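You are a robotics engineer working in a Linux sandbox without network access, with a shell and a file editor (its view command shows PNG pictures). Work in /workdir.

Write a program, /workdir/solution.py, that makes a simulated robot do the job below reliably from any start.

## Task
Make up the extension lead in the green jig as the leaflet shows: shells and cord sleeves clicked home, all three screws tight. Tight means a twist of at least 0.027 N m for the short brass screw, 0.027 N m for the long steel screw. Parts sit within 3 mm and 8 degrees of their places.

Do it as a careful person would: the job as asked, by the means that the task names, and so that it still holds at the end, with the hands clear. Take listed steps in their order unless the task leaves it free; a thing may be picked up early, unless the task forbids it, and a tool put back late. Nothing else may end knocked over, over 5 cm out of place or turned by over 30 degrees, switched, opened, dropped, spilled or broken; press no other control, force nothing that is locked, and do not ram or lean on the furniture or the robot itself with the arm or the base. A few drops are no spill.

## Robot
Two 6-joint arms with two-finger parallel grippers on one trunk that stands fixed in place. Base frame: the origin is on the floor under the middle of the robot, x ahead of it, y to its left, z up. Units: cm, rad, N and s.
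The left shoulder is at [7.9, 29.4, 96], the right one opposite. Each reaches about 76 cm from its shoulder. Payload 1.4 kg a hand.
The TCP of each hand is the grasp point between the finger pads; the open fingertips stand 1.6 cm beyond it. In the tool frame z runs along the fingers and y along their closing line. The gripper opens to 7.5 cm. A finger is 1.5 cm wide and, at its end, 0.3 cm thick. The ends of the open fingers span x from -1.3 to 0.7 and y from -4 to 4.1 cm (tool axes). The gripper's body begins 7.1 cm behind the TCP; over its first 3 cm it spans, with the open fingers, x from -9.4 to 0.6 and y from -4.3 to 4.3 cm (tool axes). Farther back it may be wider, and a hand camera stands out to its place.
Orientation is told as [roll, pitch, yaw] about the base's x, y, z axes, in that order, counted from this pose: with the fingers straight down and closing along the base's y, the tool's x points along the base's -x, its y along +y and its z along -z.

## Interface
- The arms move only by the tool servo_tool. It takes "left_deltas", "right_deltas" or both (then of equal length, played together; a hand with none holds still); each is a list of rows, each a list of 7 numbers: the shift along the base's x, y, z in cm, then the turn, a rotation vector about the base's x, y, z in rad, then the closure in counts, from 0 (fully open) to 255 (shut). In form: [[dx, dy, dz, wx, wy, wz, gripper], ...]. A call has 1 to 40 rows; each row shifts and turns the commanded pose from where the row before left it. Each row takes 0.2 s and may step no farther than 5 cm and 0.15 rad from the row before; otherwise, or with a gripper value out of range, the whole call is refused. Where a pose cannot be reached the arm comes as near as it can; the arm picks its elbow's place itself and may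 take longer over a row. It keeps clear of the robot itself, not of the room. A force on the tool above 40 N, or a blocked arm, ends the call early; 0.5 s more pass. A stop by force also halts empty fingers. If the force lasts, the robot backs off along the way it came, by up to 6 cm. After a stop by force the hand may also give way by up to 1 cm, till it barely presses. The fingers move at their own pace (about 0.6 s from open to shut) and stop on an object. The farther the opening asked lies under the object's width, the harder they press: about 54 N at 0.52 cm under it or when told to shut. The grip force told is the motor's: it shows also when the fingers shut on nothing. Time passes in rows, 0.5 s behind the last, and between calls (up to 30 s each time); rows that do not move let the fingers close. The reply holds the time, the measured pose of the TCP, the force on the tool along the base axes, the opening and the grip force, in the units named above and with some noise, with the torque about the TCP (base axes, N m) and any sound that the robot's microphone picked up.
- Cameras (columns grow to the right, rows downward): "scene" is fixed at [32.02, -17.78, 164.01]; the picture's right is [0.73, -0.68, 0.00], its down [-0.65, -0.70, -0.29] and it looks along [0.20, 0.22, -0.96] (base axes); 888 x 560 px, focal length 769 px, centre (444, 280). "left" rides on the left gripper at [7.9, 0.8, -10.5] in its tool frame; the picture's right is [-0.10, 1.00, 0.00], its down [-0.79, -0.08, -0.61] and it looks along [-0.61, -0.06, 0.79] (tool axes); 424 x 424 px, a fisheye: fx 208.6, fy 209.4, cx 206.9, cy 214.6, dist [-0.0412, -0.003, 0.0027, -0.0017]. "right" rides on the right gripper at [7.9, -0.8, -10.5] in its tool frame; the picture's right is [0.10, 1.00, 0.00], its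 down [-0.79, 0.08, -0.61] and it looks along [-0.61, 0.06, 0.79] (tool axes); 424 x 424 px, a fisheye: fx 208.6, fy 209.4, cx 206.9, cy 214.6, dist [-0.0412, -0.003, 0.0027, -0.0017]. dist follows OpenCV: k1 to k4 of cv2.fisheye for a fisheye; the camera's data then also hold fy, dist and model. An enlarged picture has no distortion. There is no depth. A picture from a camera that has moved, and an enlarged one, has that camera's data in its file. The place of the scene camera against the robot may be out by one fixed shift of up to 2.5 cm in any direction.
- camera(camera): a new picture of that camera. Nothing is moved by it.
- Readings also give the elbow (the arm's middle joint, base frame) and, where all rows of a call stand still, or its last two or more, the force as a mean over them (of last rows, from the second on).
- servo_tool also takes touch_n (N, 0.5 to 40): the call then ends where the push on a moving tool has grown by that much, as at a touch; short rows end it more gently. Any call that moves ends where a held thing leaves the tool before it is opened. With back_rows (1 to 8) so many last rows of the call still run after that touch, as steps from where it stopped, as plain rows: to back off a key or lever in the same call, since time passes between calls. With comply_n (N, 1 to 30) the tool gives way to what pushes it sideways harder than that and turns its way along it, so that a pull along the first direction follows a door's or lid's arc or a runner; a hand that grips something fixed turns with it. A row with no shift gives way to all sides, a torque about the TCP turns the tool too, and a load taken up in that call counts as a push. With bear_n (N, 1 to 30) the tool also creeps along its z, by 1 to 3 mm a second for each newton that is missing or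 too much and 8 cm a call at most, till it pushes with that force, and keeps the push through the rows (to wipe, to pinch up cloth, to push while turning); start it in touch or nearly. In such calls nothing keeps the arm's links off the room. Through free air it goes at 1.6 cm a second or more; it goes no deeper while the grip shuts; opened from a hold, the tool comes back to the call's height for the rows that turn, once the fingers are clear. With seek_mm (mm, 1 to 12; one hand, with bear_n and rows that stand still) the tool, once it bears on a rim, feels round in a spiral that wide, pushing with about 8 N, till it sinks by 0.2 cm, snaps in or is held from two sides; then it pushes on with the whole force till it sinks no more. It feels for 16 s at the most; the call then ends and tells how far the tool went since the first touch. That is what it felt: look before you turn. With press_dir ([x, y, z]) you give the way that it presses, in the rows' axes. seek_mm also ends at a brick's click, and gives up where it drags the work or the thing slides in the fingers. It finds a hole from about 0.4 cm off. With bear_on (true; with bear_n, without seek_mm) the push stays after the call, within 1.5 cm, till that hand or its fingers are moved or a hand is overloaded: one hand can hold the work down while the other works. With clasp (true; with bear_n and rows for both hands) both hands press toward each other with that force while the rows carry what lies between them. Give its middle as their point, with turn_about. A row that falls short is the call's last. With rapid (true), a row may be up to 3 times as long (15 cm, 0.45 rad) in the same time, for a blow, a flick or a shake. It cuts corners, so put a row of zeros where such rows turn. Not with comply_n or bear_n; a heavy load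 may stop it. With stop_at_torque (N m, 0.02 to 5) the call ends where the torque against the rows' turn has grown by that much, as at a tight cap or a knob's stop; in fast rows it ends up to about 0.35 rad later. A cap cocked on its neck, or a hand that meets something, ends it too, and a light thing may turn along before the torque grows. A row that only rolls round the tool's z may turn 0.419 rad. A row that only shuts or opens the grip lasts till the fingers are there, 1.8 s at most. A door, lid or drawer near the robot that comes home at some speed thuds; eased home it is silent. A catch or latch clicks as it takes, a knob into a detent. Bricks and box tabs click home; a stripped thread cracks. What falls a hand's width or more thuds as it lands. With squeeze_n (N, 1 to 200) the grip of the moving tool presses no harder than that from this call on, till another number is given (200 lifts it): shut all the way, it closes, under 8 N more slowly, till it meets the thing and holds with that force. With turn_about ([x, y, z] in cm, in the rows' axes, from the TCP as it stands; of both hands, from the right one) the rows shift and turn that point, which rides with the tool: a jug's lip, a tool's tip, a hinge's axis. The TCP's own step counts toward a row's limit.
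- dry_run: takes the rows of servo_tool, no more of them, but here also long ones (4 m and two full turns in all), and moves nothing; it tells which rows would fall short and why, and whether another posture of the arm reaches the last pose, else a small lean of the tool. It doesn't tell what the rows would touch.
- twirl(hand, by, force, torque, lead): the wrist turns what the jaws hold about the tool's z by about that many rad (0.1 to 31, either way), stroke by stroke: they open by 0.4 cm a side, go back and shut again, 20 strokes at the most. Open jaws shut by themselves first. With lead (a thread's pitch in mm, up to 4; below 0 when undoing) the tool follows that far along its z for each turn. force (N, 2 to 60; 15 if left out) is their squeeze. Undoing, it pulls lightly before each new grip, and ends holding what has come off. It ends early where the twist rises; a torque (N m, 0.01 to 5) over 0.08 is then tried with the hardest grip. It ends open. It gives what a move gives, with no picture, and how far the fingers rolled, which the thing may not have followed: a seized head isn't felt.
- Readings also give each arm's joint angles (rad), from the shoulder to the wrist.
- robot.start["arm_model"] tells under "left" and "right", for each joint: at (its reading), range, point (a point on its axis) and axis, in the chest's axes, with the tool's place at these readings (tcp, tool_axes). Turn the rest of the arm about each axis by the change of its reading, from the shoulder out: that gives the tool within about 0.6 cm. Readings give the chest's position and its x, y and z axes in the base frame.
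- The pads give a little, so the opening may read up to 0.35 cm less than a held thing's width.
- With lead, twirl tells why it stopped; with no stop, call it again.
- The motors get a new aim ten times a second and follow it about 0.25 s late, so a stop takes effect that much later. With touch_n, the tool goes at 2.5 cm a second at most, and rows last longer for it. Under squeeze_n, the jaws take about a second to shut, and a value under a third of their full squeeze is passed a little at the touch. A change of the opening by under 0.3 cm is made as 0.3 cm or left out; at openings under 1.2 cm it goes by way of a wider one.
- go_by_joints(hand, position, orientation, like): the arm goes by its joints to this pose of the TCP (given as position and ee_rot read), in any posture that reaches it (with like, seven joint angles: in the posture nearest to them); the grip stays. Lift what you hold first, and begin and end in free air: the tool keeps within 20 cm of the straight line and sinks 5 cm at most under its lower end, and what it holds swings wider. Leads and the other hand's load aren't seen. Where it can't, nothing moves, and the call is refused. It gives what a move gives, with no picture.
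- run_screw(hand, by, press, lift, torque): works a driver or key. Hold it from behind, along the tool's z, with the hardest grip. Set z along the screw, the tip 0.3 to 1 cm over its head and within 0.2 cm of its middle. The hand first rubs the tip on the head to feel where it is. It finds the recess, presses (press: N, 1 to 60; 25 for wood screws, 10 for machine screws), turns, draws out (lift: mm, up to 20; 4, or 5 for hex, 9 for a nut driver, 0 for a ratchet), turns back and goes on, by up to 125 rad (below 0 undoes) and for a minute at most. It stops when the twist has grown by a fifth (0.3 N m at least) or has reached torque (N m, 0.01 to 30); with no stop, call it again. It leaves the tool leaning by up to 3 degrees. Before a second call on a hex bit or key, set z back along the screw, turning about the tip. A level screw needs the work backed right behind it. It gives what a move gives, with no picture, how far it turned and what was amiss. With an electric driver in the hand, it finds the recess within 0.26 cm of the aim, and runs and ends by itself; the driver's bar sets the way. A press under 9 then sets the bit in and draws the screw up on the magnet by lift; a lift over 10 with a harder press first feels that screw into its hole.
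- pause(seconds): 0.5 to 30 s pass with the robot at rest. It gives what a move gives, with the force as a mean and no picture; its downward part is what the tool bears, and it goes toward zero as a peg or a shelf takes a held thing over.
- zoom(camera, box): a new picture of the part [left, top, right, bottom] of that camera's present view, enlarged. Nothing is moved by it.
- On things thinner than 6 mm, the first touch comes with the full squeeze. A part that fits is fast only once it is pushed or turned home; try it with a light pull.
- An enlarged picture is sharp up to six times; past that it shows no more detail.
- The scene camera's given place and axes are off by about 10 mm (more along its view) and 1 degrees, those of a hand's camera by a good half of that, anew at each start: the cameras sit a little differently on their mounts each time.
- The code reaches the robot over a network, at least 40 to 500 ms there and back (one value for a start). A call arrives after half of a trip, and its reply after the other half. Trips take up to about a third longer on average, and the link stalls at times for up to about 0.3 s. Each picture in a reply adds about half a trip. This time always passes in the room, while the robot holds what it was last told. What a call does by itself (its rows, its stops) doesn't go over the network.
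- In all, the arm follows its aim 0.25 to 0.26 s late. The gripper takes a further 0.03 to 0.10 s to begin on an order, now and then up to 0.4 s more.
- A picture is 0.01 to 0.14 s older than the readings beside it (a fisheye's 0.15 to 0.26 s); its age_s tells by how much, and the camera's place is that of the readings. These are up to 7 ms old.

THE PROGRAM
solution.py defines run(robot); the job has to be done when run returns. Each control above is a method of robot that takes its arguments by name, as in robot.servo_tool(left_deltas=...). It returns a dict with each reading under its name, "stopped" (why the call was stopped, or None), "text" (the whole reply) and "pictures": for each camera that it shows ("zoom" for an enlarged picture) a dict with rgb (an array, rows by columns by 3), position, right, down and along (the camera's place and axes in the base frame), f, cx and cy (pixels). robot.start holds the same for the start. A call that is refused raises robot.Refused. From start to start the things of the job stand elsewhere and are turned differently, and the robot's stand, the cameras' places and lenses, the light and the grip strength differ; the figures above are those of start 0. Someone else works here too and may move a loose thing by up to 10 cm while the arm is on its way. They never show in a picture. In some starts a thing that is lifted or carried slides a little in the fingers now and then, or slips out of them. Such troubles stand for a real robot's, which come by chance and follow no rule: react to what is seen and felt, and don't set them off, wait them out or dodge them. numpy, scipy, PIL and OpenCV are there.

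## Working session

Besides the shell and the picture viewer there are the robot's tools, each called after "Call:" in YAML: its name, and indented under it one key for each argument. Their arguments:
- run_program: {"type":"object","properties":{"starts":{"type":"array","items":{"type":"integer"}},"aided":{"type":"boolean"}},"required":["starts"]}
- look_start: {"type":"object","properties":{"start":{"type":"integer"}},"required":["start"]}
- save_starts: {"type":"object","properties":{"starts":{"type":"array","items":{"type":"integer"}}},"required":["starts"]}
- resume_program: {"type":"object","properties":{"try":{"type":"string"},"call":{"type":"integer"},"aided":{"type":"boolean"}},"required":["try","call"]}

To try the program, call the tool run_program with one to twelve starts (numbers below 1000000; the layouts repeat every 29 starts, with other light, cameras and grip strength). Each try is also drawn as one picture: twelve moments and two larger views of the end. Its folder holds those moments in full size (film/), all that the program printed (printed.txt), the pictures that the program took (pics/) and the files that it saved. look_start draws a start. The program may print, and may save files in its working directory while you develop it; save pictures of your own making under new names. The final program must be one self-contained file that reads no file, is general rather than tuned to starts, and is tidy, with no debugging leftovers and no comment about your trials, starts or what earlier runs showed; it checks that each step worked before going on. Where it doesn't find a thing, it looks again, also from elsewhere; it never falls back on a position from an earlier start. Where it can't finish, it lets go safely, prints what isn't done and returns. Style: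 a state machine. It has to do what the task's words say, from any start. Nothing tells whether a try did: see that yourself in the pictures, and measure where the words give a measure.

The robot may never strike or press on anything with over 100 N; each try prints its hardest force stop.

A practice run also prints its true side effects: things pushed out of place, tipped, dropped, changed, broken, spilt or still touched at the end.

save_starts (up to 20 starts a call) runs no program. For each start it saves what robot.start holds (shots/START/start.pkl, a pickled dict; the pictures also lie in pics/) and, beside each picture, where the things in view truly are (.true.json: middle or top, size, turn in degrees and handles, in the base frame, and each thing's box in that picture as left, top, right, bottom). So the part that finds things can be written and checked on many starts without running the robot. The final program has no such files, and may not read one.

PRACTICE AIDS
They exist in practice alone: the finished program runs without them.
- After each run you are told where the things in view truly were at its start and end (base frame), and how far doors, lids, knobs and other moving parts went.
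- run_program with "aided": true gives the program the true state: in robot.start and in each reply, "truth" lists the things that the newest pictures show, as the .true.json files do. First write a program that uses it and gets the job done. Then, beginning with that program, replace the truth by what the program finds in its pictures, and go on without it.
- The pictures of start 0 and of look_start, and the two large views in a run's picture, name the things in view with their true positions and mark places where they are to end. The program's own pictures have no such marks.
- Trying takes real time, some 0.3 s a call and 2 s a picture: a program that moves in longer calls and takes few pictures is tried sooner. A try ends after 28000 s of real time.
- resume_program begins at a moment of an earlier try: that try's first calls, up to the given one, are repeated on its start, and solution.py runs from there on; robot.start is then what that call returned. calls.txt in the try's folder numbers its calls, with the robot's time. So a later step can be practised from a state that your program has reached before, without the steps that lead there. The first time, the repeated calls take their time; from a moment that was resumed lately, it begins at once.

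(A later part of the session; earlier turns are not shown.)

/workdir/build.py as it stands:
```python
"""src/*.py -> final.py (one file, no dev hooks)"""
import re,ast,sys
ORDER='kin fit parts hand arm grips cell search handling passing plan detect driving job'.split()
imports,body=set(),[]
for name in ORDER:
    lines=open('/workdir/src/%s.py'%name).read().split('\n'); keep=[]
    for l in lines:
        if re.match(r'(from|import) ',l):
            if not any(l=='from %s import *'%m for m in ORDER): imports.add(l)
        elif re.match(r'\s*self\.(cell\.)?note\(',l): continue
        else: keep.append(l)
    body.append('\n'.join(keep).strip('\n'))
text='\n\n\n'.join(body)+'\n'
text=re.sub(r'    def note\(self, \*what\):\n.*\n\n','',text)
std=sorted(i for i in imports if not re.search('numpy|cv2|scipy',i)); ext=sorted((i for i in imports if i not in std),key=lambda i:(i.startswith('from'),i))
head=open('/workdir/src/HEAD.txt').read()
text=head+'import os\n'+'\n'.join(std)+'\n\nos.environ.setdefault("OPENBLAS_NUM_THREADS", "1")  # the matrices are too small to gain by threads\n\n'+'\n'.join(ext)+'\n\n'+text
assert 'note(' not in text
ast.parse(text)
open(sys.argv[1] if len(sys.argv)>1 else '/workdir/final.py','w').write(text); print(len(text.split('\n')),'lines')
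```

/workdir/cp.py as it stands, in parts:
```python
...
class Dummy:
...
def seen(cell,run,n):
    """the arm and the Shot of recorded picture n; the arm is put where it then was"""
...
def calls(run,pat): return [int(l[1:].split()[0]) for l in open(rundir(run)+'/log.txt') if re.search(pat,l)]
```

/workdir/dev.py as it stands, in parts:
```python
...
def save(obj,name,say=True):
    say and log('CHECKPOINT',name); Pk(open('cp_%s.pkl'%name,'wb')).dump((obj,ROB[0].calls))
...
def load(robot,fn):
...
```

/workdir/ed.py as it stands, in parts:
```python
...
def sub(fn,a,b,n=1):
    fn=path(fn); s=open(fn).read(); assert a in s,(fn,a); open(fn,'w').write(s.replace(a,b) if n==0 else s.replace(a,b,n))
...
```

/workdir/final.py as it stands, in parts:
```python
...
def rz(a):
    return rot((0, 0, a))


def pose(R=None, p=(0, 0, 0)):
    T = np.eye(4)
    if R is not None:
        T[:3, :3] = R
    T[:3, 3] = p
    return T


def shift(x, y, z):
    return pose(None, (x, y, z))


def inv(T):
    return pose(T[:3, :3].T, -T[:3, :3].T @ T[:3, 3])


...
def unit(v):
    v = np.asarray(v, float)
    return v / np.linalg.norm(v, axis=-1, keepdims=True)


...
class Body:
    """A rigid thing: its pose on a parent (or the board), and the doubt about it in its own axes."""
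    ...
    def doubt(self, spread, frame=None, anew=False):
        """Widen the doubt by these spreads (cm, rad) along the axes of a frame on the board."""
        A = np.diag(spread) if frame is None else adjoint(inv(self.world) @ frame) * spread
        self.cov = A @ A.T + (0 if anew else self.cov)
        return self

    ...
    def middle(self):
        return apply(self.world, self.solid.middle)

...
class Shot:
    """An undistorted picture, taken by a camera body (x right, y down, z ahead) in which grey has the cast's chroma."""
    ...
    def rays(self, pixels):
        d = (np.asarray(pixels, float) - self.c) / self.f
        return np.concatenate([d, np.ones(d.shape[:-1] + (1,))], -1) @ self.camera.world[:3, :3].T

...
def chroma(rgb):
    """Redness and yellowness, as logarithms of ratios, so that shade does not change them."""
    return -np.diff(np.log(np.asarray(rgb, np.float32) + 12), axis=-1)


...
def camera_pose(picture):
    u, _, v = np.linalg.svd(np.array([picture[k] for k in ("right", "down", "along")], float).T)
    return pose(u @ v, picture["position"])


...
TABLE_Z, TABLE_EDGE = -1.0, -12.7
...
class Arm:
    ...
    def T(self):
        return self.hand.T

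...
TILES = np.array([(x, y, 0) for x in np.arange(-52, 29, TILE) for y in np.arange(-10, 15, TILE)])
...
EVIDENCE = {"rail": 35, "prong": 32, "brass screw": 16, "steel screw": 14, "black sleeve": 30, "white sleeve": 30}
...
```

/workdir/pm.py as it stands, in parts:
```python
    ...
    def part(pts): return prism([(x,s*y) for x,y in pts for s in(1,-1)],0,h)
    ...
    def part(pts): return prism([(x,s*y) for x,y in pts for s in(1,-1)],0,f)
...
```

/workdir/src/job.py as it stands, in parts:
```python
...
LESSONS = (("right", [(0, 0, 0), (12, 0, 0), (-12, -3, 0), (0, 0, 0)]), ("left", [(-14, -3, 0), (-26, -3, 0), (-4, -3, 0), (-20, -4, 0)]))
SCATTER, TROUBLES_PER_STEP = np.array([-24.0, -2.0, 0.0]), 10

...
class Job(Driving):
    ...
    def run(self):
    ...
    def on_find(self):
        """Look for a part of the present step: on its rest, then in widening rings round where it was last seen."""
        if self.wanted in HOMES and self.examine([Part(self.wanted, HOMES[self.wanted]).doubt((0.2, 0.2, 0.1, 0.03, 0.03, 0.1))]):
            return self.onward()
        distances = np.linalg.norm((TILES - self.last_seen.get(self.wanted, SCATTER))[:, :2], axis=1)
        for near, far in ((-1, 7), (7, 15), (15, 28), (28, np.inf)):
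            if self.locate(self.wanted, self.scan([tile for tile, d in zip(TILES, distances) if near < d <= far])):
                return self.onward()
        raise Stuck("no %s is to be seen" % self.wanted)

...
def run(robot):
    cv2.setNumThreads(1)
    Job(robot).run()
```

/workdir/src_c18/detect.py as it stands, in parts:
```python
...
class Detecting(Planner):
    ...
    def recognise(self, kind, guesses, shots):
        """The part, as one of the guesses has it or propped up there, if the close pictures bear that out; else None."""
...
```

```bash
cd /workdir; cat > t43.py <<'EOF'
import glob,json,numpy as np,cv2,sys
from PIL import Image
def near(run,P,n,lo=0,hi=10**6,tol=0.8):
    out=[]
    fs=sorted(glob.glob('runs/%s/pics/*_zoom.json'%run),key=lambda f:int(f.split('/')[-1].split('_')[0]))
    ts=[float(l.split()[1]) for l in open('runs/%s/calls.txt'%run) if l.strip().endswith('zoom')]
    for f,t in zip(fs,ts):
        p=json.load(open(f)); d=np.array(P)-p['position']; z=d@p['along']
        if z<=0 or not lo<=t<=hi: continue
        u,v=p['f']*(d@p['right'])/z/212,p['f']*(d@p['down'])/z/212
        if abs(u)<tol and abs(v)<tol: out.append((f,t,p['f'],z))
    print(len(out),[(int(t),int(f_/z)) for f,t,f_,z in out])
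    out=out[::max(1,len(out)//n)][:n]; ims=[]
    for f,t,_,_ in out:
        x=np.array(Image.open(f.replace('.json','.png')).convert('RGB')); cv2.putText(x,'%s %ds'%(run[-3:],t),(4,418),0,.6,(255,255,0),2); ims.append(cv2.resize(x,(330,330),interpolation=cv2.INTER_AREA))
    return ims
ims=near('090_start193',(52.4,39.2,72.2),8)
fs=sorted(glob.glob('runs/090_start182/pics/*_zoom.png'),key=lambda f:int(f.split('/')[-1].split('_')[0]))
ts=[float(l.split()[1]) for l in open('runs/090_start182/calls.txt') if l.strip().endswith('zoom')]
sel=[(f,t) for f,t in zip(fs,ts) if 2417<t<2600]; print([int(t) for f,t in sel])
for f,t in sel[::max(1,len(sel)//12)][:12]:
    x=np.array(Image.open(f).convert('RGB')); cv2.putText(x,'182 %ds'%t,(4,418),0,.6,(255,255,0),2); ims.append(cv2.resize(x,(330,330),interpolation=cv2.INTER_AREA))
while len(ims)%4: ims.append(0*ims[0])
Image.fromarray(np.vstack([np.hstack(ims[k:k+4]) for k in range(0,len(ims),4)])).save('pics/a.png')
EOF
python3 t43.py
```

```text
122 [(8, 12), (18, 4), (19, 6), (37, 1), (38, 2), (65, 7), (71, 5), (107, 8), (218, 8), (219, 12), (250, 12), (421, 6), (457, 22), (467, 12), (468, 12), (476, 10), (477, 9), (487, 10), (539, 9), (586, 9), (1279, 5), (1325, 14), (1341, 14), (1388, 5), (1565, 5), (1658, 4), (2168, 9), (2179, 12), (2186, 14), (2389, 5), (2598, 10), (2602, 10), (2615, 10), (2628, 7), (2635, 7), (2646, 7), (2706, 14), (3185, 3), (3191, 4), (3219, 4), (3242, 4), (3249, 4), (3283, 2), (3345, 3), (3375, 3), (3426, 3), (3486, 3), (3551, 6), (3551, 17), (3557, 5), (3558, 18), (3571, 2), (3573, 6), (3573, 8), (3574, 9), (3578, 4), (3588, 7), (3588, 13), (3598, 4), (3658, 4), (3746, 4), (3827, 3), (3895, 3), (3930, 3), (3965, 3), (4020, 3), (4071, 3), (4107, 4), (4119, 4), (4162, 3), (4217, 3), (4302, 3), (4355, 3),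 (4385, 3), (4422, 3), (4452, 3), (4495, 3), (4608, 3), (4656, 3), (4699, 4), (4706, 2), (4822, 4), (4867, 3), (4877, 6), (4879, 12), (4891, 6), (4939, 2), (4945, 2), (4980, 4), (5107, 3), (5144, 3), (5174, 3), (5211, 3), (5267, 3), (5337, 4), (5345, 2), (5390, 4), (5422, 3), (5465, 4), (5500, 4), (5532, 4), (5555, 7), (5555, 12), (5563, 5), (5566, 13), (5607, 3), (5613, 3), (5627, 19), (5649, 18), (5680, 16), (5698, 13), (5736, 4), (5810, 3), (5846, 3), (5953, 3), (6031, 4), (6147, 4), (6230, 3), (6316, 3), (6430, 3), (6493, 4), (6558, 3)]
[2417, 2418, 2447, 2448, 2452, 2452, 2491, 2496, 2519, 2519, 2524, 2524, 2536, 2536, 2553, 2554, 2558, 2558, 2590, 2591]
```

View /workdir/pics/a.png

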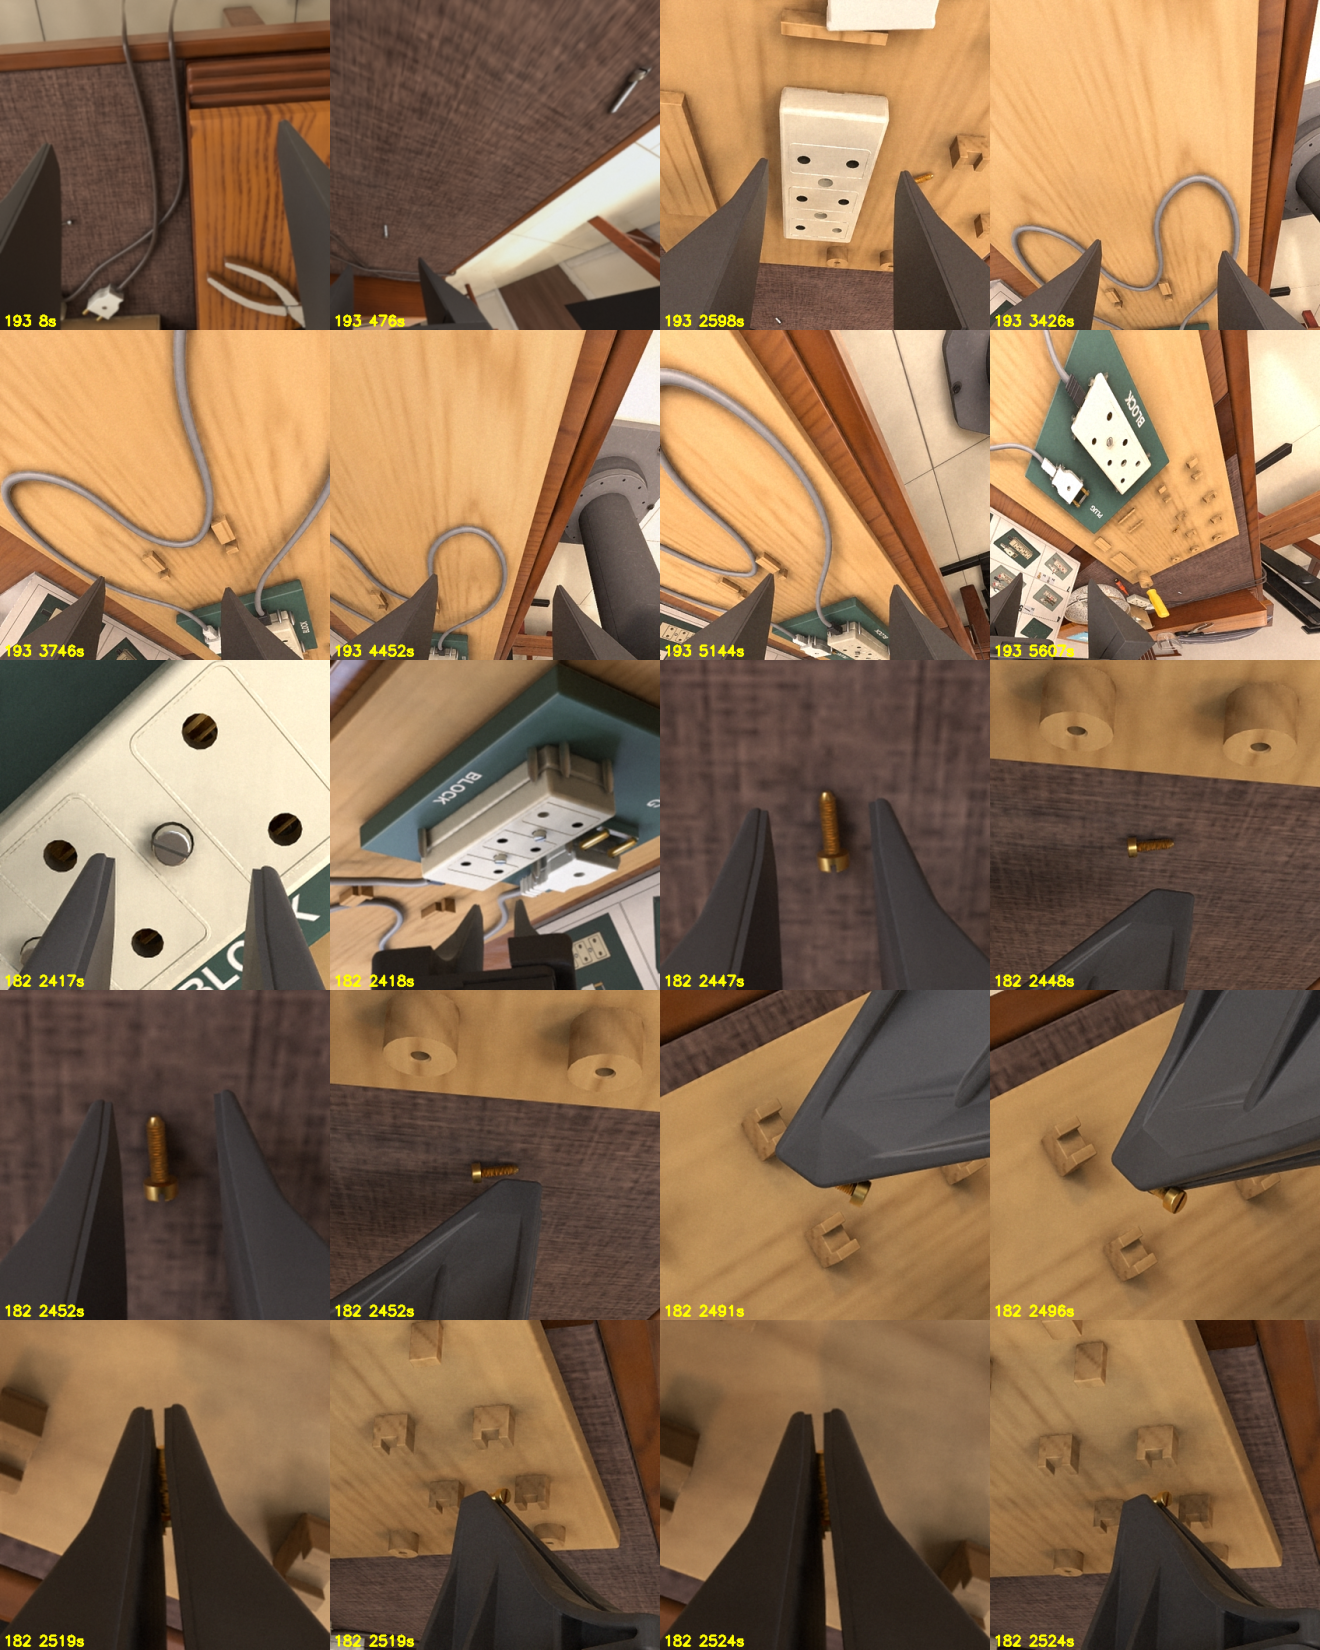

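```bash
cd /workdir; sed -i "s|u,v=p\['f'\]\*(d@p\['right'\])/z/212,p\['f'\]\*(d@p\['down'\])/z/212|u,v=(p['f']*(d@p['right'])/z+p['cx'])/212-1,(p['f']*(d@p['down'])/z+p['cy'])/212-1|; s|if abs(u)<tol and abs(v)<tol:|if abs(u)<tol and abs(v)<tol and p['f']/z>20:|; s|2417<t<2600|2530<t<2625|; s|sel\[::max(1,len(sel)//12)\]\[:12\]|sel[:8]|" t43.py; python3 t43.py
```

```text
18 [(458, 65), (469, 68), (478, 66), (2111, 22), (2116, 22), (2140, 24), (3157, 27), (3551, 23), (3589, 27), (4880, 29), (4956, 32), (4962, 33), (4968, 33), (4969, 33), (5556, 21), (5556, 29), (5667, 37), (5668, 37)]
[2536, 2536, 2553, 2554, 2558, 2558, 2590, 2591, 2606, 2607, 2614, 2616, 2622, 2623]
```

View /workdir/pics/a.png

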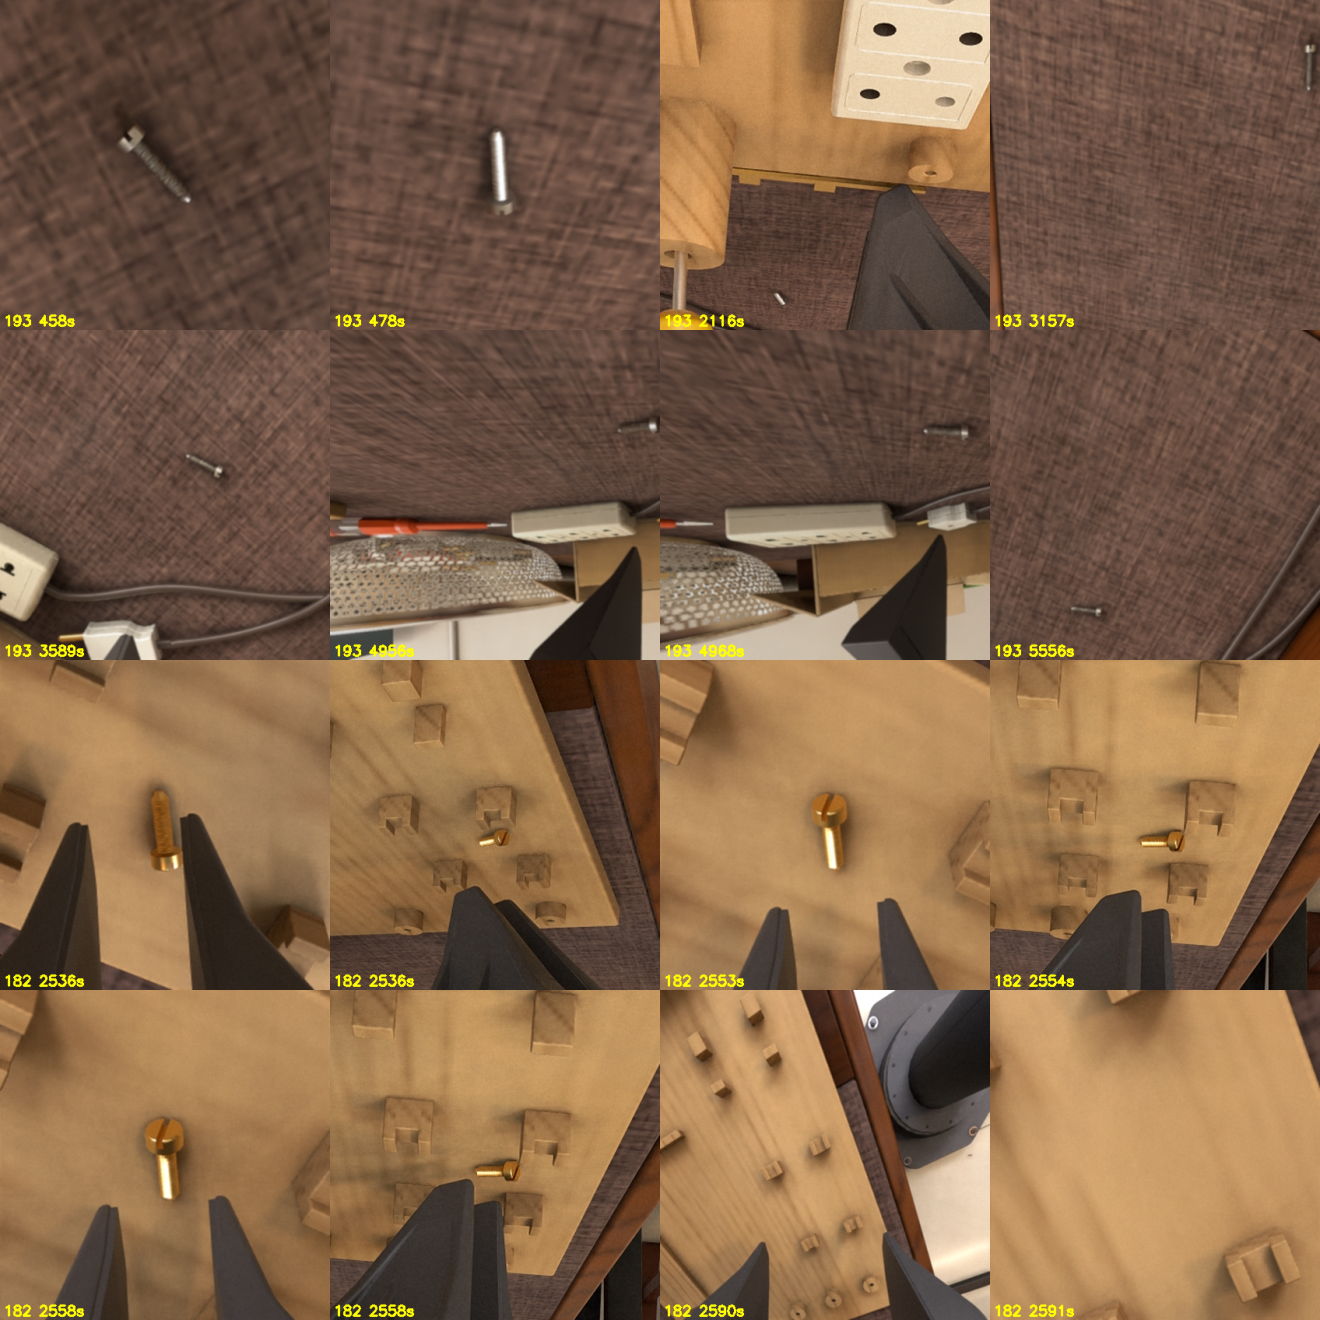

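```bash
cd /workdir; sed -n 200,278p src/detect.py; grep -n "def chroma" -A8 src/*.py; grep -n "cast" src/cell.py src/fit.py | cut -c1-200; grep -n "^WOOD\|^GREEN\|WOOD, \|, GREEN" src/*.py | head; grep -h -E "found|examined|clues" runs/087_start77/log.txt | head -30 | cut -c1-170
```

```text
    def best_pose(self, guesses, shots):
        """The evidence for the best of the guessed parts, and that part, fitted to the pictures."""
        cameras = [shot.camera for shot in shots[1:]]

        def views(part):
            return [(shot, [part], self.obstacles(self.room, self.jig_slab) + shot.hands) for shot in shots]

        tried = []
        for part in guesses:
            whole = Fit(views(part), [part] + cameras)
            fit = Fit(views(part)[:1], [part]).search(3).keep()
            tried.append((fit.evidence() - 0.4 * fit.u @ fit.u, part, whole))
        best = []
        for _, part, whole in sorted(tried, key=lambda t: -t[0])[:4]:
            for view in views(part)[1:]:
                part.cov = part.cov * 3
                Fit([view], [part, view[0].camera]).search(3).keep()
            whole.adopt().solve((2.5, 1.6, 1.0))
            best.append((whole.evidence() - 0.4 * whole.u @ whole.u, part, whole, whole.u))
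            whole.undo()
            for camera, root in zip(cameras, whole.roots[1:]):
                camera.cov = root @ root.T
        evidence, part, whole, u = max(best, key=lambda t: t[0])
        whole.set(u)
        self.note("examined", self.arms["left"], whole, [int(t[0]) for t in best])
        T = part.T
        whole.undo()
        part.T = T
        part.doubt((0.08, 0.08, 0.06, 0.05, 0.05, 0.03), pose(None, part.middle), anew=True)
        return evidence / len(shots), part

    def level_guesses(self, kind, R, point, ray):
        """The ways in which a part could lie level at a clue, along the line that the clue's rotation gives it."""
        height = self.heights()
        yaw = next(np.arctan2(*(R @ rest.T)[1::-1, 0]) for rest in rests(kind) if (R @ rest.T)[2, 2] > 0.999)
        return [self.resting(kind, turn, point, ray, height)
                for turn in unlike(kind, [rz(yaw + flip) @ rest for rest, flip in product(rests(kind), (0, np.pi))])]

    def recognise(self, kind, guesses, shots):
        """The part, as one of the guesses has it or propped up there, if the close pictures bear that out; else None."""
        screens, found, line = self.masks(kind), [(0, None)], (guesses[0].T[:3, :3], guesses[0].middle)
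        for propped in (False, True)[:1 + (kind in METALS)]:
            evidence, part = self.best_pose(propped_guesses(kind, *line, shots, screens) if propped else guesses, shots)
            colour = np.median([colour_share(shot, part, screens) for shot in shots])
            self.note("found", kind, evidence, colour, twist(part.T))
            if colour > 0.3:
                found.append((evidence / EVIDENCE.get(kind, 50), part))
            if found[-1][0] > 0.7:
                break
        evidence, part = max(found, key=lambda f: f[0])
        return part if evidence > 0.35 else None

    def examine(self, guesses):
        """Look closely at the place of the guessed parts; tells the part that is found there, now a known one, or None."""
        shots = list(self.close_ups(guesses[0]))
        self.note("closeups", guesses, shots)
        part = self.recognise(guesses[0].kind, guesses, shots) if len(shots) > 1 else None
        self.parts += [part] * (part is not None)
        return part

    def forget(self, part):
        part.attach(None)
        self.parts.remove(part)
        self.last_seen[part.kind] = part.middle * (1, 1, 0)

    def seek(self, part):
        """Look for a part that has been moved, round the place where it was thought to be."""
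        self.forget(part)
        self.locate(part.kind, self.scan([self.last_seen[part.kind]]))

    def revisit(self, part, *poses):
        """Look closely at a part that may have been disturbed, or lie in one of the poses; seek it if it does not."""
        self.forget(part)
        guesses = [Part(part.kind, T) for T in (part.T, *poses)]
        for guess in guesses:
            guess.doubt((0.2, 0.2, 0.1, 0.08, 0.08, 0.1), pose(None, guess.middle))
        if self.examine(guesses) is None:
            self.locate(part.kind, self.scan([self.last_seen[part.kind]]))

src/fit.py:216:def chroma(rgb):
src/fit.py-217-    """Redness and yellowness, as logarithms of ratios, so that shade does not change them."""
src/fit.py-218-    return -np.diff(np.log(np.asarray(rgb, np.float32) + 12), axis=-1)
src/fit.py-219-
src/fit.py-220-
src/fit.py-221-def silhouette(shot, bodies):
src/fit.py-222-    mask = np.zeros(shot.rgb.shape[:2], np.uint8)
src/fit.py-223-    back = inv(shot.camera.world)
src/fit.py-224-    for corners in (apply(body.world, piece) for body in bodies for piece in body.solid.pieces):
src/cell.py:71:    red, yellow = np.moveaxis(chroma(shot.image) - shot.cast, 2, 0)
src/cell.py:133:        arm.cast = np.median(chroma(np.vstack([shot.image[silhouette(shot, fingers) > 0] for shot, fingers, _ in views])), axis=0)
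src/fit.py:178:    """An undistorted picture, taken by a camera body (x right, y down, z ahead) in which grey has the cast's chroma."""
src/fit.py:180:    def __init__(self, picture, camera, cast):
src/fit.py:181:        self.rgb, self.camera, self.cast = picture["rgb"], camera, cast
src/fit.py:265:        yellow = cv2.blur(chroma(colours)[..., 1] - self.shot.cast[1], (3, 1))
src/fit.py:420:        image = 250 * np.clip(chroma(shot.image)[..., 1:] - shot.cast[1], 0.2, 0.6) if all(body.solid.brass for body in seen) else shot.image
src/detect.py:7:WOOD, GREEN, PAD = (0.16, 0.32), -0.33, 110
src/detect.py:39:    red, yellow = np.moveaxis(chroma(image) - shot.cast - WOOD, 2, 0)
[85 180s] clues cream upper shell [(71, -20, 0), (63, -18, 0), (57, -20, 0), (54, -16, 0), (45, -22, 0), (44, -17, 0)]
[98 222s] examined #25 l 0.94/0.90/0.90 u2=1 cream_upper:0.91/2788(235) | c:0.06,0.02,-0.00,-0.4,-0.3,0.0 [234, 216, 216, 165]
[98 222s] found cream upper shell 78.227 1.0 [-20.504   0.498  -0.003  -0.007  -0.006   0.001]
[98 222s] clues rail [(59, -34, 2), (57, -18, -6), (47, -33, 2), (45, -18, -6), (42, -17, -6), (34, -33, 3)]
[110 264s] examined #30 l 0.52/0.52/0.56 u2=16 rail:0.53/4350(117) | r:0.09,-0.00,0.03,-4.6,2.3,-0.2 [110, -14, 8, 35]
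[110 264s] found rail 36.986 0.803 [-34.135   2.101  -0.761   1.153  -1.149  -1.25 ]
[122 291s] examined #35 l 0.50/0.47/0.53 u2=2 rail:0.50/4981(108) | r:-0.00,-0.09,0.01,0.3,0.0,4.1 [107, 50, 30, -12]
[122 291s] found rail 35.705 0.904 [-18.709  -6.821   0.564   0.005  -0.     -0.17 ]
[122 291s] clues prong [(46, -7, -10), (43, -7, -10), (40, -15, -3), (40, -15, -3), (36, -14, -4), (22, -20, -3)]
[134 322s] examined #40 l 0.73/0.71/0.55 u2=5 prong:0.66/1760(118) | p:0.04,-0.04,0.06,0.1,-1.0,-3.1 [116, 41, 40, 49]
[134 322s] found prong 38.751 0.874 [ -7.499 -10.351   0.301   0.006  -0.178  -0.053]
[146 351s] examined #45 l 0.63/0.44/0.50 u2=4 prong:0.52/1772(79) | p:-0.06,-0.08,0.02,1.9,-0.9,3.9 [77, 19, 8, 5]
[146 351s] found prong 25.714 0.755 [-15.389  -3.593   0.245   0.225  -0.051   2.446]
[146 351s] clues brass screw [(37, -20, -3), (33, -20, -3), (12, -29, -7)]
[158 383s] examined #50 l 0.52/0.59/0.55 u2=3 brass_screw:0.55/905(59) | b:0.02,0.02,-0.06,-8.7,1.2,-0.1 [57, -10]
[158 383s] found brass screw 19.095 0.881 [-20.729  -3.277   0.311  -0.681  -1.315  -0.752]
[158 383s] clues steel screw [(55, -37, -8), (51, -51, 3), (43, -37, -8), (35, -37, -8), (33, -6, -11), (30, 0, -5)]
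[170 412s] examined #55 l 0.51/0.46/0.57 u2=2 steel_screw:0.51/1060(56) | s:-0.02,-0.02,0.03,5.4,0.6,0.5 [55, 6]
[170 412s] found steel screw 18.396 0.779 [-37.138  -7.522  -0.73   -1.703  -0.644  -1.872]
[182 438s] examined #60 l 0.32/0.56/0.35 u2=20 steel_screw:0.41/1041(34) | s:-0.04,-0.09,0.17,-0.7,0.9,-0.4 [25, -13]
[182 438s] found steel screw 8.626 0.604 [-52.319   3.192  -0.739   0.226  -1.456   0.24 ]
[182 438s] examined #61 l 0.32/0.37/0.47 u2=14 steel_screw:0.39/1041(29) | s:0.32,-0.02,0.10,-0.2,1.8,-16.8 [23, -2]
[182 438s] found steel screw 7.785 0.591 [-52.321   3.227  -0.766   2.003   0.63   -2.314]
[438 977s] examined #95 l 0.66/0.61/0.65 u2=2 prong:0.64/1654(108) | p:0.04,-0.01,-0.02,3.4,0.0,-0.5 [107, 103]
[438 977s] found prong 35.749 0.878 [-0.331  2.234  2.165  0.021 -0.187  0.001]
[761 1708s] examined #139 l 0.50/0.36/0.41 u2=14 black_sleeve:0.43/2594(61) | b:-0.02,-0.02,-0.24,1.8,10.7,0.9 [53, 55]
[761 1708s] found black sleeve 18.618 1.0 [ 5.447 -2.524  2.189  0.002  0.173  0.042]
[838 1843s] examined #150 l 0.46/0.48/0.45 u2=14 black_sleeve:0.46/2670(74) | b:0.33,-0.08,-0.19,-2.2,4.6,0.3 [65, 68]
[838 1843s] found black sleeve 22.846 1.0 [ 5.589 -2.655  2.275 -0.071  0.209  0.068]
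[903 1978s] examined #161 l 0.47/0.37/0.41 u2=8 black_sleeve:0.42/2643(58) | b:-0.03,-0.03,-0.19,-0.4,8.4,-0.2 [54, 50]
```

```bash
cd /workdir; grep -n "EVIDENCE" src/detect.py | head -2; ls runs/087_start77/dbg/cu*; grep -E "== |trouble|PICK" runs/087_start77/log.txt | tail -4 | cut -c1-150; cat > t44.py <<'EOF'
from cp import *
fn=glob.glob('/workdir/runs/087_start77/dbg/cu0059.pkl')[0]
for extra in (0,0.15,0.3,0.5):
    cell,guesses,shots=load(Dummy(),fn)
    for s in shots:
        if extra: s.camera.doubt((extra,extra,extra,0.002,0.002,0.002))
    p=cell.recognise('steel screw',guesses,shots)
    print(extra,p and p.middle.round(2))
EOF
./off.sh t44.py; grep -E "found|examined" runs_off/log.txt | cut -c1-130
```

```text
6:EVIDENCE = {"rail": 35, "prong": 32, "brass screw": 16, "steel screw": 14, "black sleeve": 30, "white sleeve": 30}
246:                found.append((evidence / EVIDENCE.get(kind, 50), part))
runs/087_start77/dbg/cu0024.pkl
runs/087_start77/dbg/cu0029.pkl
runs/087_start77/dbg/cu0034.pkl
runs/087_start77/dbg/cu0039.pkl
runs/087_start77/dbg/cu0044.pkl
runs/087_start77/dbg/cu0049.pkl
runs/087_start77/dbg/cu0054.pkl
runs/087_start77/dbg/cu0059.pkl
runs/087_start77/dbg/cu0094.pkl
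runs/087_start77/dbg/cu0138.pkl
runs/087_start77/dbg/cu0149.pkl
runs/087_start77/dbg/cu0160.pkl
runs/087_start77/dbg/cu0171.pkl
runs/087_start77/dbg/cu0225.pkl
runs/087_start77/dbg/cu0231.pkl
[3356 6597s] == NEXT  real 6383 cpu 964
[3356 6597s] == STOW  real 6383 cpu 964
[3458 6754s] == NEXT  real 6467 cpu 977
[3458 6754s] == FINISH  real 6467 cpu 977
0 [-51.46   3.46  -0.83]
0.15 [-51.47   3.46  -0.82]
0.3 [-51.47   3.46  -0.81]
0.5 [-51.47   3.46  -0.81]
[0 0s] examined #1 l 0.32/0.56/0.35 u2=20 steel_screw:0.41/1041(34) | s:-0.04,-0.09,0.17,-0.7,0.9,-0.4 [25, -13]
[0 0s] found steel screw 8.626 0.766 [-52.319   3.192  -0.739   0.226  -1.456   0.24 ]
[0 0s] examined #2 l 0.32/0.37/0.47 u2=14 steel_screw:0.39/1041(29) | s:0.32,-0.02,0.10,-0.2,1.8,-16.8 [23, -2]
[0 0s] found steel screw 7.785 0.685 [-52.321   3.227  -0.766   2.003   0.63   -2.314]
[0 0s] examined #3 l 0.33/0.57/0.38 u2=10 steel_screw:0.42/1038(36) | s:-0.03,-0.08,0.18,-0.9,1.1,-0.6 [32, -9]
[0 0s] found steel screw 10.719 0.75 [-52.323   3.198  -0.727   0.225  -1.454   0.236]
[0 0s] examined #4 l 0.32/0.58/0.40 u2=8 steel_screw:0.43/1032(38) | s:-0.02,-0.08,0.18,-0.8,1.2,-0.6 [34, 0]
[0 0s] found steel screw 11.649 0.746 [-52.322   3.194  -0.715   0.227  -1.451   0.237]
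[0 0s] examined #5 l 0.32/0.58/0.41 u2=5 steel_screw:0.43/1028(38) | s:-0.01,-0.08,0.18,-0.8,1.3,-0.6 [36, 0]
[0 0s] found steel screw 12.04 0.739 [-52.323   3.197  -0.709   0.226  -1.451   0.236]
```

```bash
cd /workdir; grep -n "def colour_share" -A14 src/detect.py; cat > t45.py <<'EOF'
from cp import *
fn='/workdir/runs/087_start77/dbg/cu0059.pkl'
run='/workdir/runs/090_start193'
fs=sorted(glob.glob(run+'/pics/*_zoom.json'),key=lambda f:int(f.split('/')[-1].split('_')[0]))
ts=[float(l.split()[1]) for l in open(run+'/calls.txt') if l.strip().endswith('zoom')]
def P(t):
    f=min(zip(fs,ts),key=lambda x:abs(x[1]-t)+(json.load(open(x[0]))['f']<800)*9 if abs(x[1]-t)<3 else 99)[0]
    p=json.load(open(f)); p['rgb']=np.array(Image.open(f.replace('.json','.png')).convert('RGB')); return p
pics=[P(t) for t in (458.5,469.5,478.5)]
f8=P(8.5)['rgb']; cast=np.median(chroma(f8[330:420,0:50].reshape(-1,3)),axis=0); print('cast',cast)
B=inv(pose(rz(-np.pi/2),(48.8,-12,73)))
for extra in (0,0.3):
    cell,guesses,old=load(Dummy(),fn); shots=[]
    for p in pics:
        s=Shot(p,Body(B@camera_pose(p)),cast); s.hands=[]
        m=guesses[0].middle; e=s.camera.T[:3,3]; r=unit(s.rays(np.array([212.,212.])))
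        s.camera.T=shift(*(m-e-r*((m-e)@r)))@s.camera.T
        s.camera.doubt((0.06,0.06,0.08,0.002,0.002,0.002))
        if extra: s.camera.doubt((extra,extra,extra,0.002,0.002,0.002))
        shots.append(s)
    p=cell.recognise('steel screw',guesses,shots)
    print(extra,p and p.middle.round(2))
Image.fromarray(np.hstack([p['rgb'] for p in pics])).save('/workdir/pics/a.png')
EOF
./off.sh t45.py; grep -E "found|examined" runs_off/log.txt | cut -c1-130
```

```text
106:def colour_share(shot, part, screens):
107-    """How much of the part's picture has the colour that it should have; grey that runs on past the ends, as a cord's does, counts against steel."""
108-    inside = cv2.erode(silhouette(shot, [part]), disc(2))[::2, ::2] > 0
109-    if not inside.any():
110-        return 0.0
111-    if part.kind in METALS:
112-        plane, (steps, weights) = tint(shot, METALS[part.kind], part.middle, screens), core(part.solid)
113-        beyond = shot.sample(shot.project(apply(part.world, part.solid.middle + steps[weights < 0]))[None] / 2, plane).mean()
114-        return plane[inside].mean() - beyond * (METALS[part.kind] == "steel")
115-    dark = np.median(shot.image[::2, ::2][inside]) < 100
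116-    return float(dark == part.kind.startswith("black") or not part.corded)
117-
118-
119-def unlike(kind, turns):
120-    """Those of the turns that differ for a part of this kind."""
cast [0.104 0.103]
0 [-51.34   3.41  -0.76]
0.3 [-51.34   3.41  -0.79]
[0 0s] examined #1 l 0.31/0.43/0.29 u2=8 steel_screw:0.34/1042(19) | s:0.02,-0.15,0.08,-1.6,-0.1,0.1 [16, -11]
[0 0s] found steel screw 5.469 0.758 [-52.204   3.161  -0.688   0.21   -1.477   0.235]
[0 0s] examined #2 l 0.34/0.26/0.30 u2=7 steel_screw:0.30/1049(11) | s:0.28,0.06,-0.07,0.6,7.9,7.3 [-1, 7]
[0 0s] found steel screw 2.618 0.671 [-52.172   3.175  -0.721   2.085   0.162  -1.951]
[0 0s] examined #3 l 0.31/0.43/0.31 u2=4 steel_screw:0.35/1032(21) | s:-0.02,-0.15,0.07,-1.6,-0.4,-0.0 [19, -11]
[0 0s] found steel screw 6.374 0.745 [-52.2     3.161  -0.721   0.212  -1.481   0.232]
[0 0s] examined #4 l 0.35/0.28/0.30 u2=5 steel_screw:0.31/1050(13) | s:0.24,0.06,-0.06,-0.2,8.3,-2.7 [-24, 10]
[0 0s] found steel screw 3.534 0.794 [-52.176   3.176  -0.673   2.142   0.358  -2.04 ]
```

View /workdir/pics/a.png

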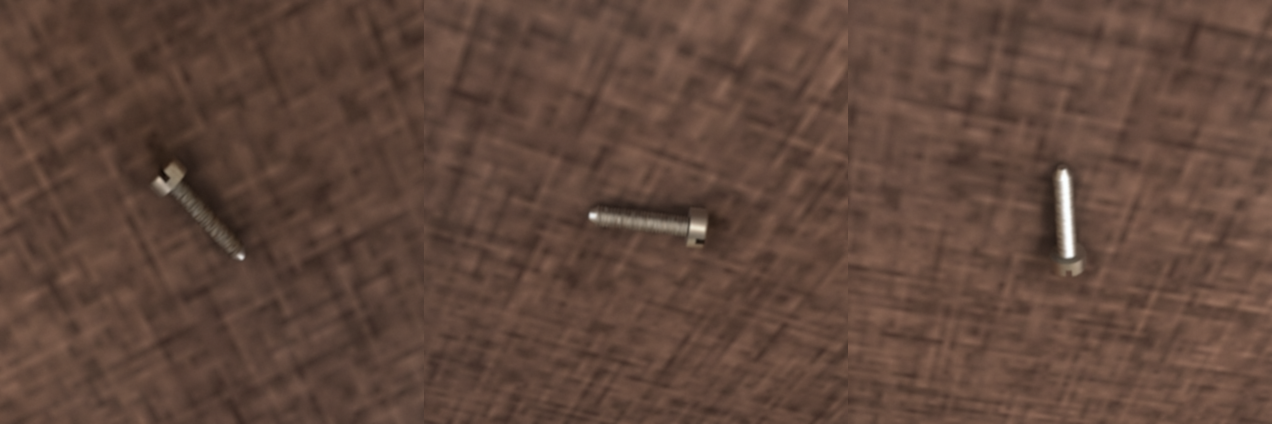

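```bash
cd /workdir; cat > e13.py <<'EOF'
from ed import *
sub('detect.py','''                found.append((evidence / EVIDENCE.get(kind, 50), part))
''','''                faint = kind == "steel screw" and part.middle[2] < TABLE_Z / 2
                found.append((evidence / EVIDENCE.get(kind, 50) + faint * max(0, colour - 0.5), part))
''')
sub('job.py','''        distances = np.linalg.norm((TILES - self.last_seen.get(self.wanted, SCATTER))[:, :2], axis=1)
''','''        centre = self.last_seen.get(self.wanted, SCATTER) if self.troubles % 3 else SCATTER
        distances = np.linalg.norm((TILES - centre)[:, :2], axis=1)
''')
sub('job.py','in widening rings round where it was last seen."""','in widening rings round where it was last seen or where the parts lie."""')
sub('job.py','np.array([-24.0, -2.0, 0.0]), 10','np.array([-28.0, -2.0, 0.0]), 10')
EOF
python3 e13.py; grep -n "^TABLE_Z\|TABLE_Z,\|TABLE_Z =" src/parts.py src/cell.py | head -2; ./off.sh t45.py; python3 build.py; diff final.py final_C.py; for r in 087_start73 087_start23 087_start27 087_start28 087_start20 087_start21 087_start22 087_start24 087_start25 087_start26 088_start107 088_start108 088_start109 088_start111 088_start112 088_start113 088_start116 088_start119 088_start122 088_start125; do n=${r##*start}; echo $r layout $((n%29)) calls $(wc -l < runs/$r/calls.txt) drags $(grep -c "== DRAG" runs/$r/log.txt) $(tail -1 runs/$r/printed.txt | cut -c1-50); done
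```

```text
src/parts.py:29:TABLE_Z, TABLE_EDGE = -1.0, -12.7
src/parts.py:43:    pieces = [box(-31.95, 37.95, -10.68, 10.65, TABLE_Z, 0),
cast [0.104 0.103]
0 [-51.34   3.41  -0.76]
0.3 [-51.34   3.41  -0.79]
3177 lines
2602,2603c2602
<                 faint = kind == "steel screw" and part.middle[2] < TABLE_Z / 2
<                 found.append((evidence / EVIDENCE.get(kind, 50) + faint * max(0, colour - 0.5), part))
---
>                 found.append((evidence / EVIDENCE.get(kind, 50), part))
2886c2885
< SCATTER, TROUBLES_PER_STEP = np.array([-28.0, -2.0, 0.0]), 10
---
> SCATTER, TROUBLES_PER_STEP = np.array([-24.0, -2.0, 0.0]), 10
3003c3002
<         """Look for a part of the present step: on its rest, then in widening rings round where it was last seen or where the parts lie."""
---
>         """Look for a part of the present step: on its rest, then in widening rings round where it was last seen."""
3006,3007c3005
<         centre = self.last_seen.get(self.wanted, SCATTER) if self.troubles % 3 else SCATTER
<         distances = np.linalg.norm((TILES - centre)[:, :2], axis=1)
---
>         distances = np.linalg.norm((TILES - self.last_seen.get(self.wanted, SCATTER))[:, :2], axis=1)
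087_start73 layout 15 calls 3055 drags 0 The extension lead is made up.
087_start23 layout 23 calls 2745 drags 0 The extension lead is made up.
087_start27 layout 27 calls 3340 drags 1 The extension lead is made up.
087_start28 layout 28 calls 2462 drags 0 The extension lead is made up.
087_start20 layout 20 calls 1022 drags 1 Not done (the fingers cannot get at the prong): pr
087_start21 layout 21 calls 3667 drags 1 Not done (the screwdriver has shifted between the
087_start22 layout 22 calls 1730 drags 1
087_start24 layout 24 calls 2864 drags 1
087_start25 layout 25 calls 2072 drags 0
087_start26 layout 26 calls 2914 drags 0 Not done (the screwdriver's holder is out of reach
088_start107 layout 20 calls 4199 drags 1 The extension lead is made up.
088_start108 layout 21 calls 2842 drags 1 The extension lead is made up.
088_start109 layout 22 calls 4232 drags 1 The extension lead is made up.
088_start111 layout 24 calls 2522 drags 1 The extension lead is made up.
088_start112 layout 25 calls 2542 drags 0 The extension lead is made up.
088_start113 layout 26 calls 2286 drags 0 The extension lead is made up.
088_start116 layout 0 calls 2977 drags 1 The extension lead is made up.
088_start119 layout 3 calls 2879 drags 0 The extension lead is made up.
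088_start122 layout 6 calls 4057 drags 1 The extension lead is made up.
088_start125 layout 9 calls 3878 drags 1 The extension lead is made up.
```

```bash
cd /workdir; cp final.py solution.py; cp final.py final_D.py; cd /tmp; python3 -c "
import importlib.util
s=importlib.util.spec_from_file_location('s','/workdir/solution.py');m=importlib.util.module_from_spec(s);s.loader.exec_module(m);print('ok')"
```

```text
ok
```

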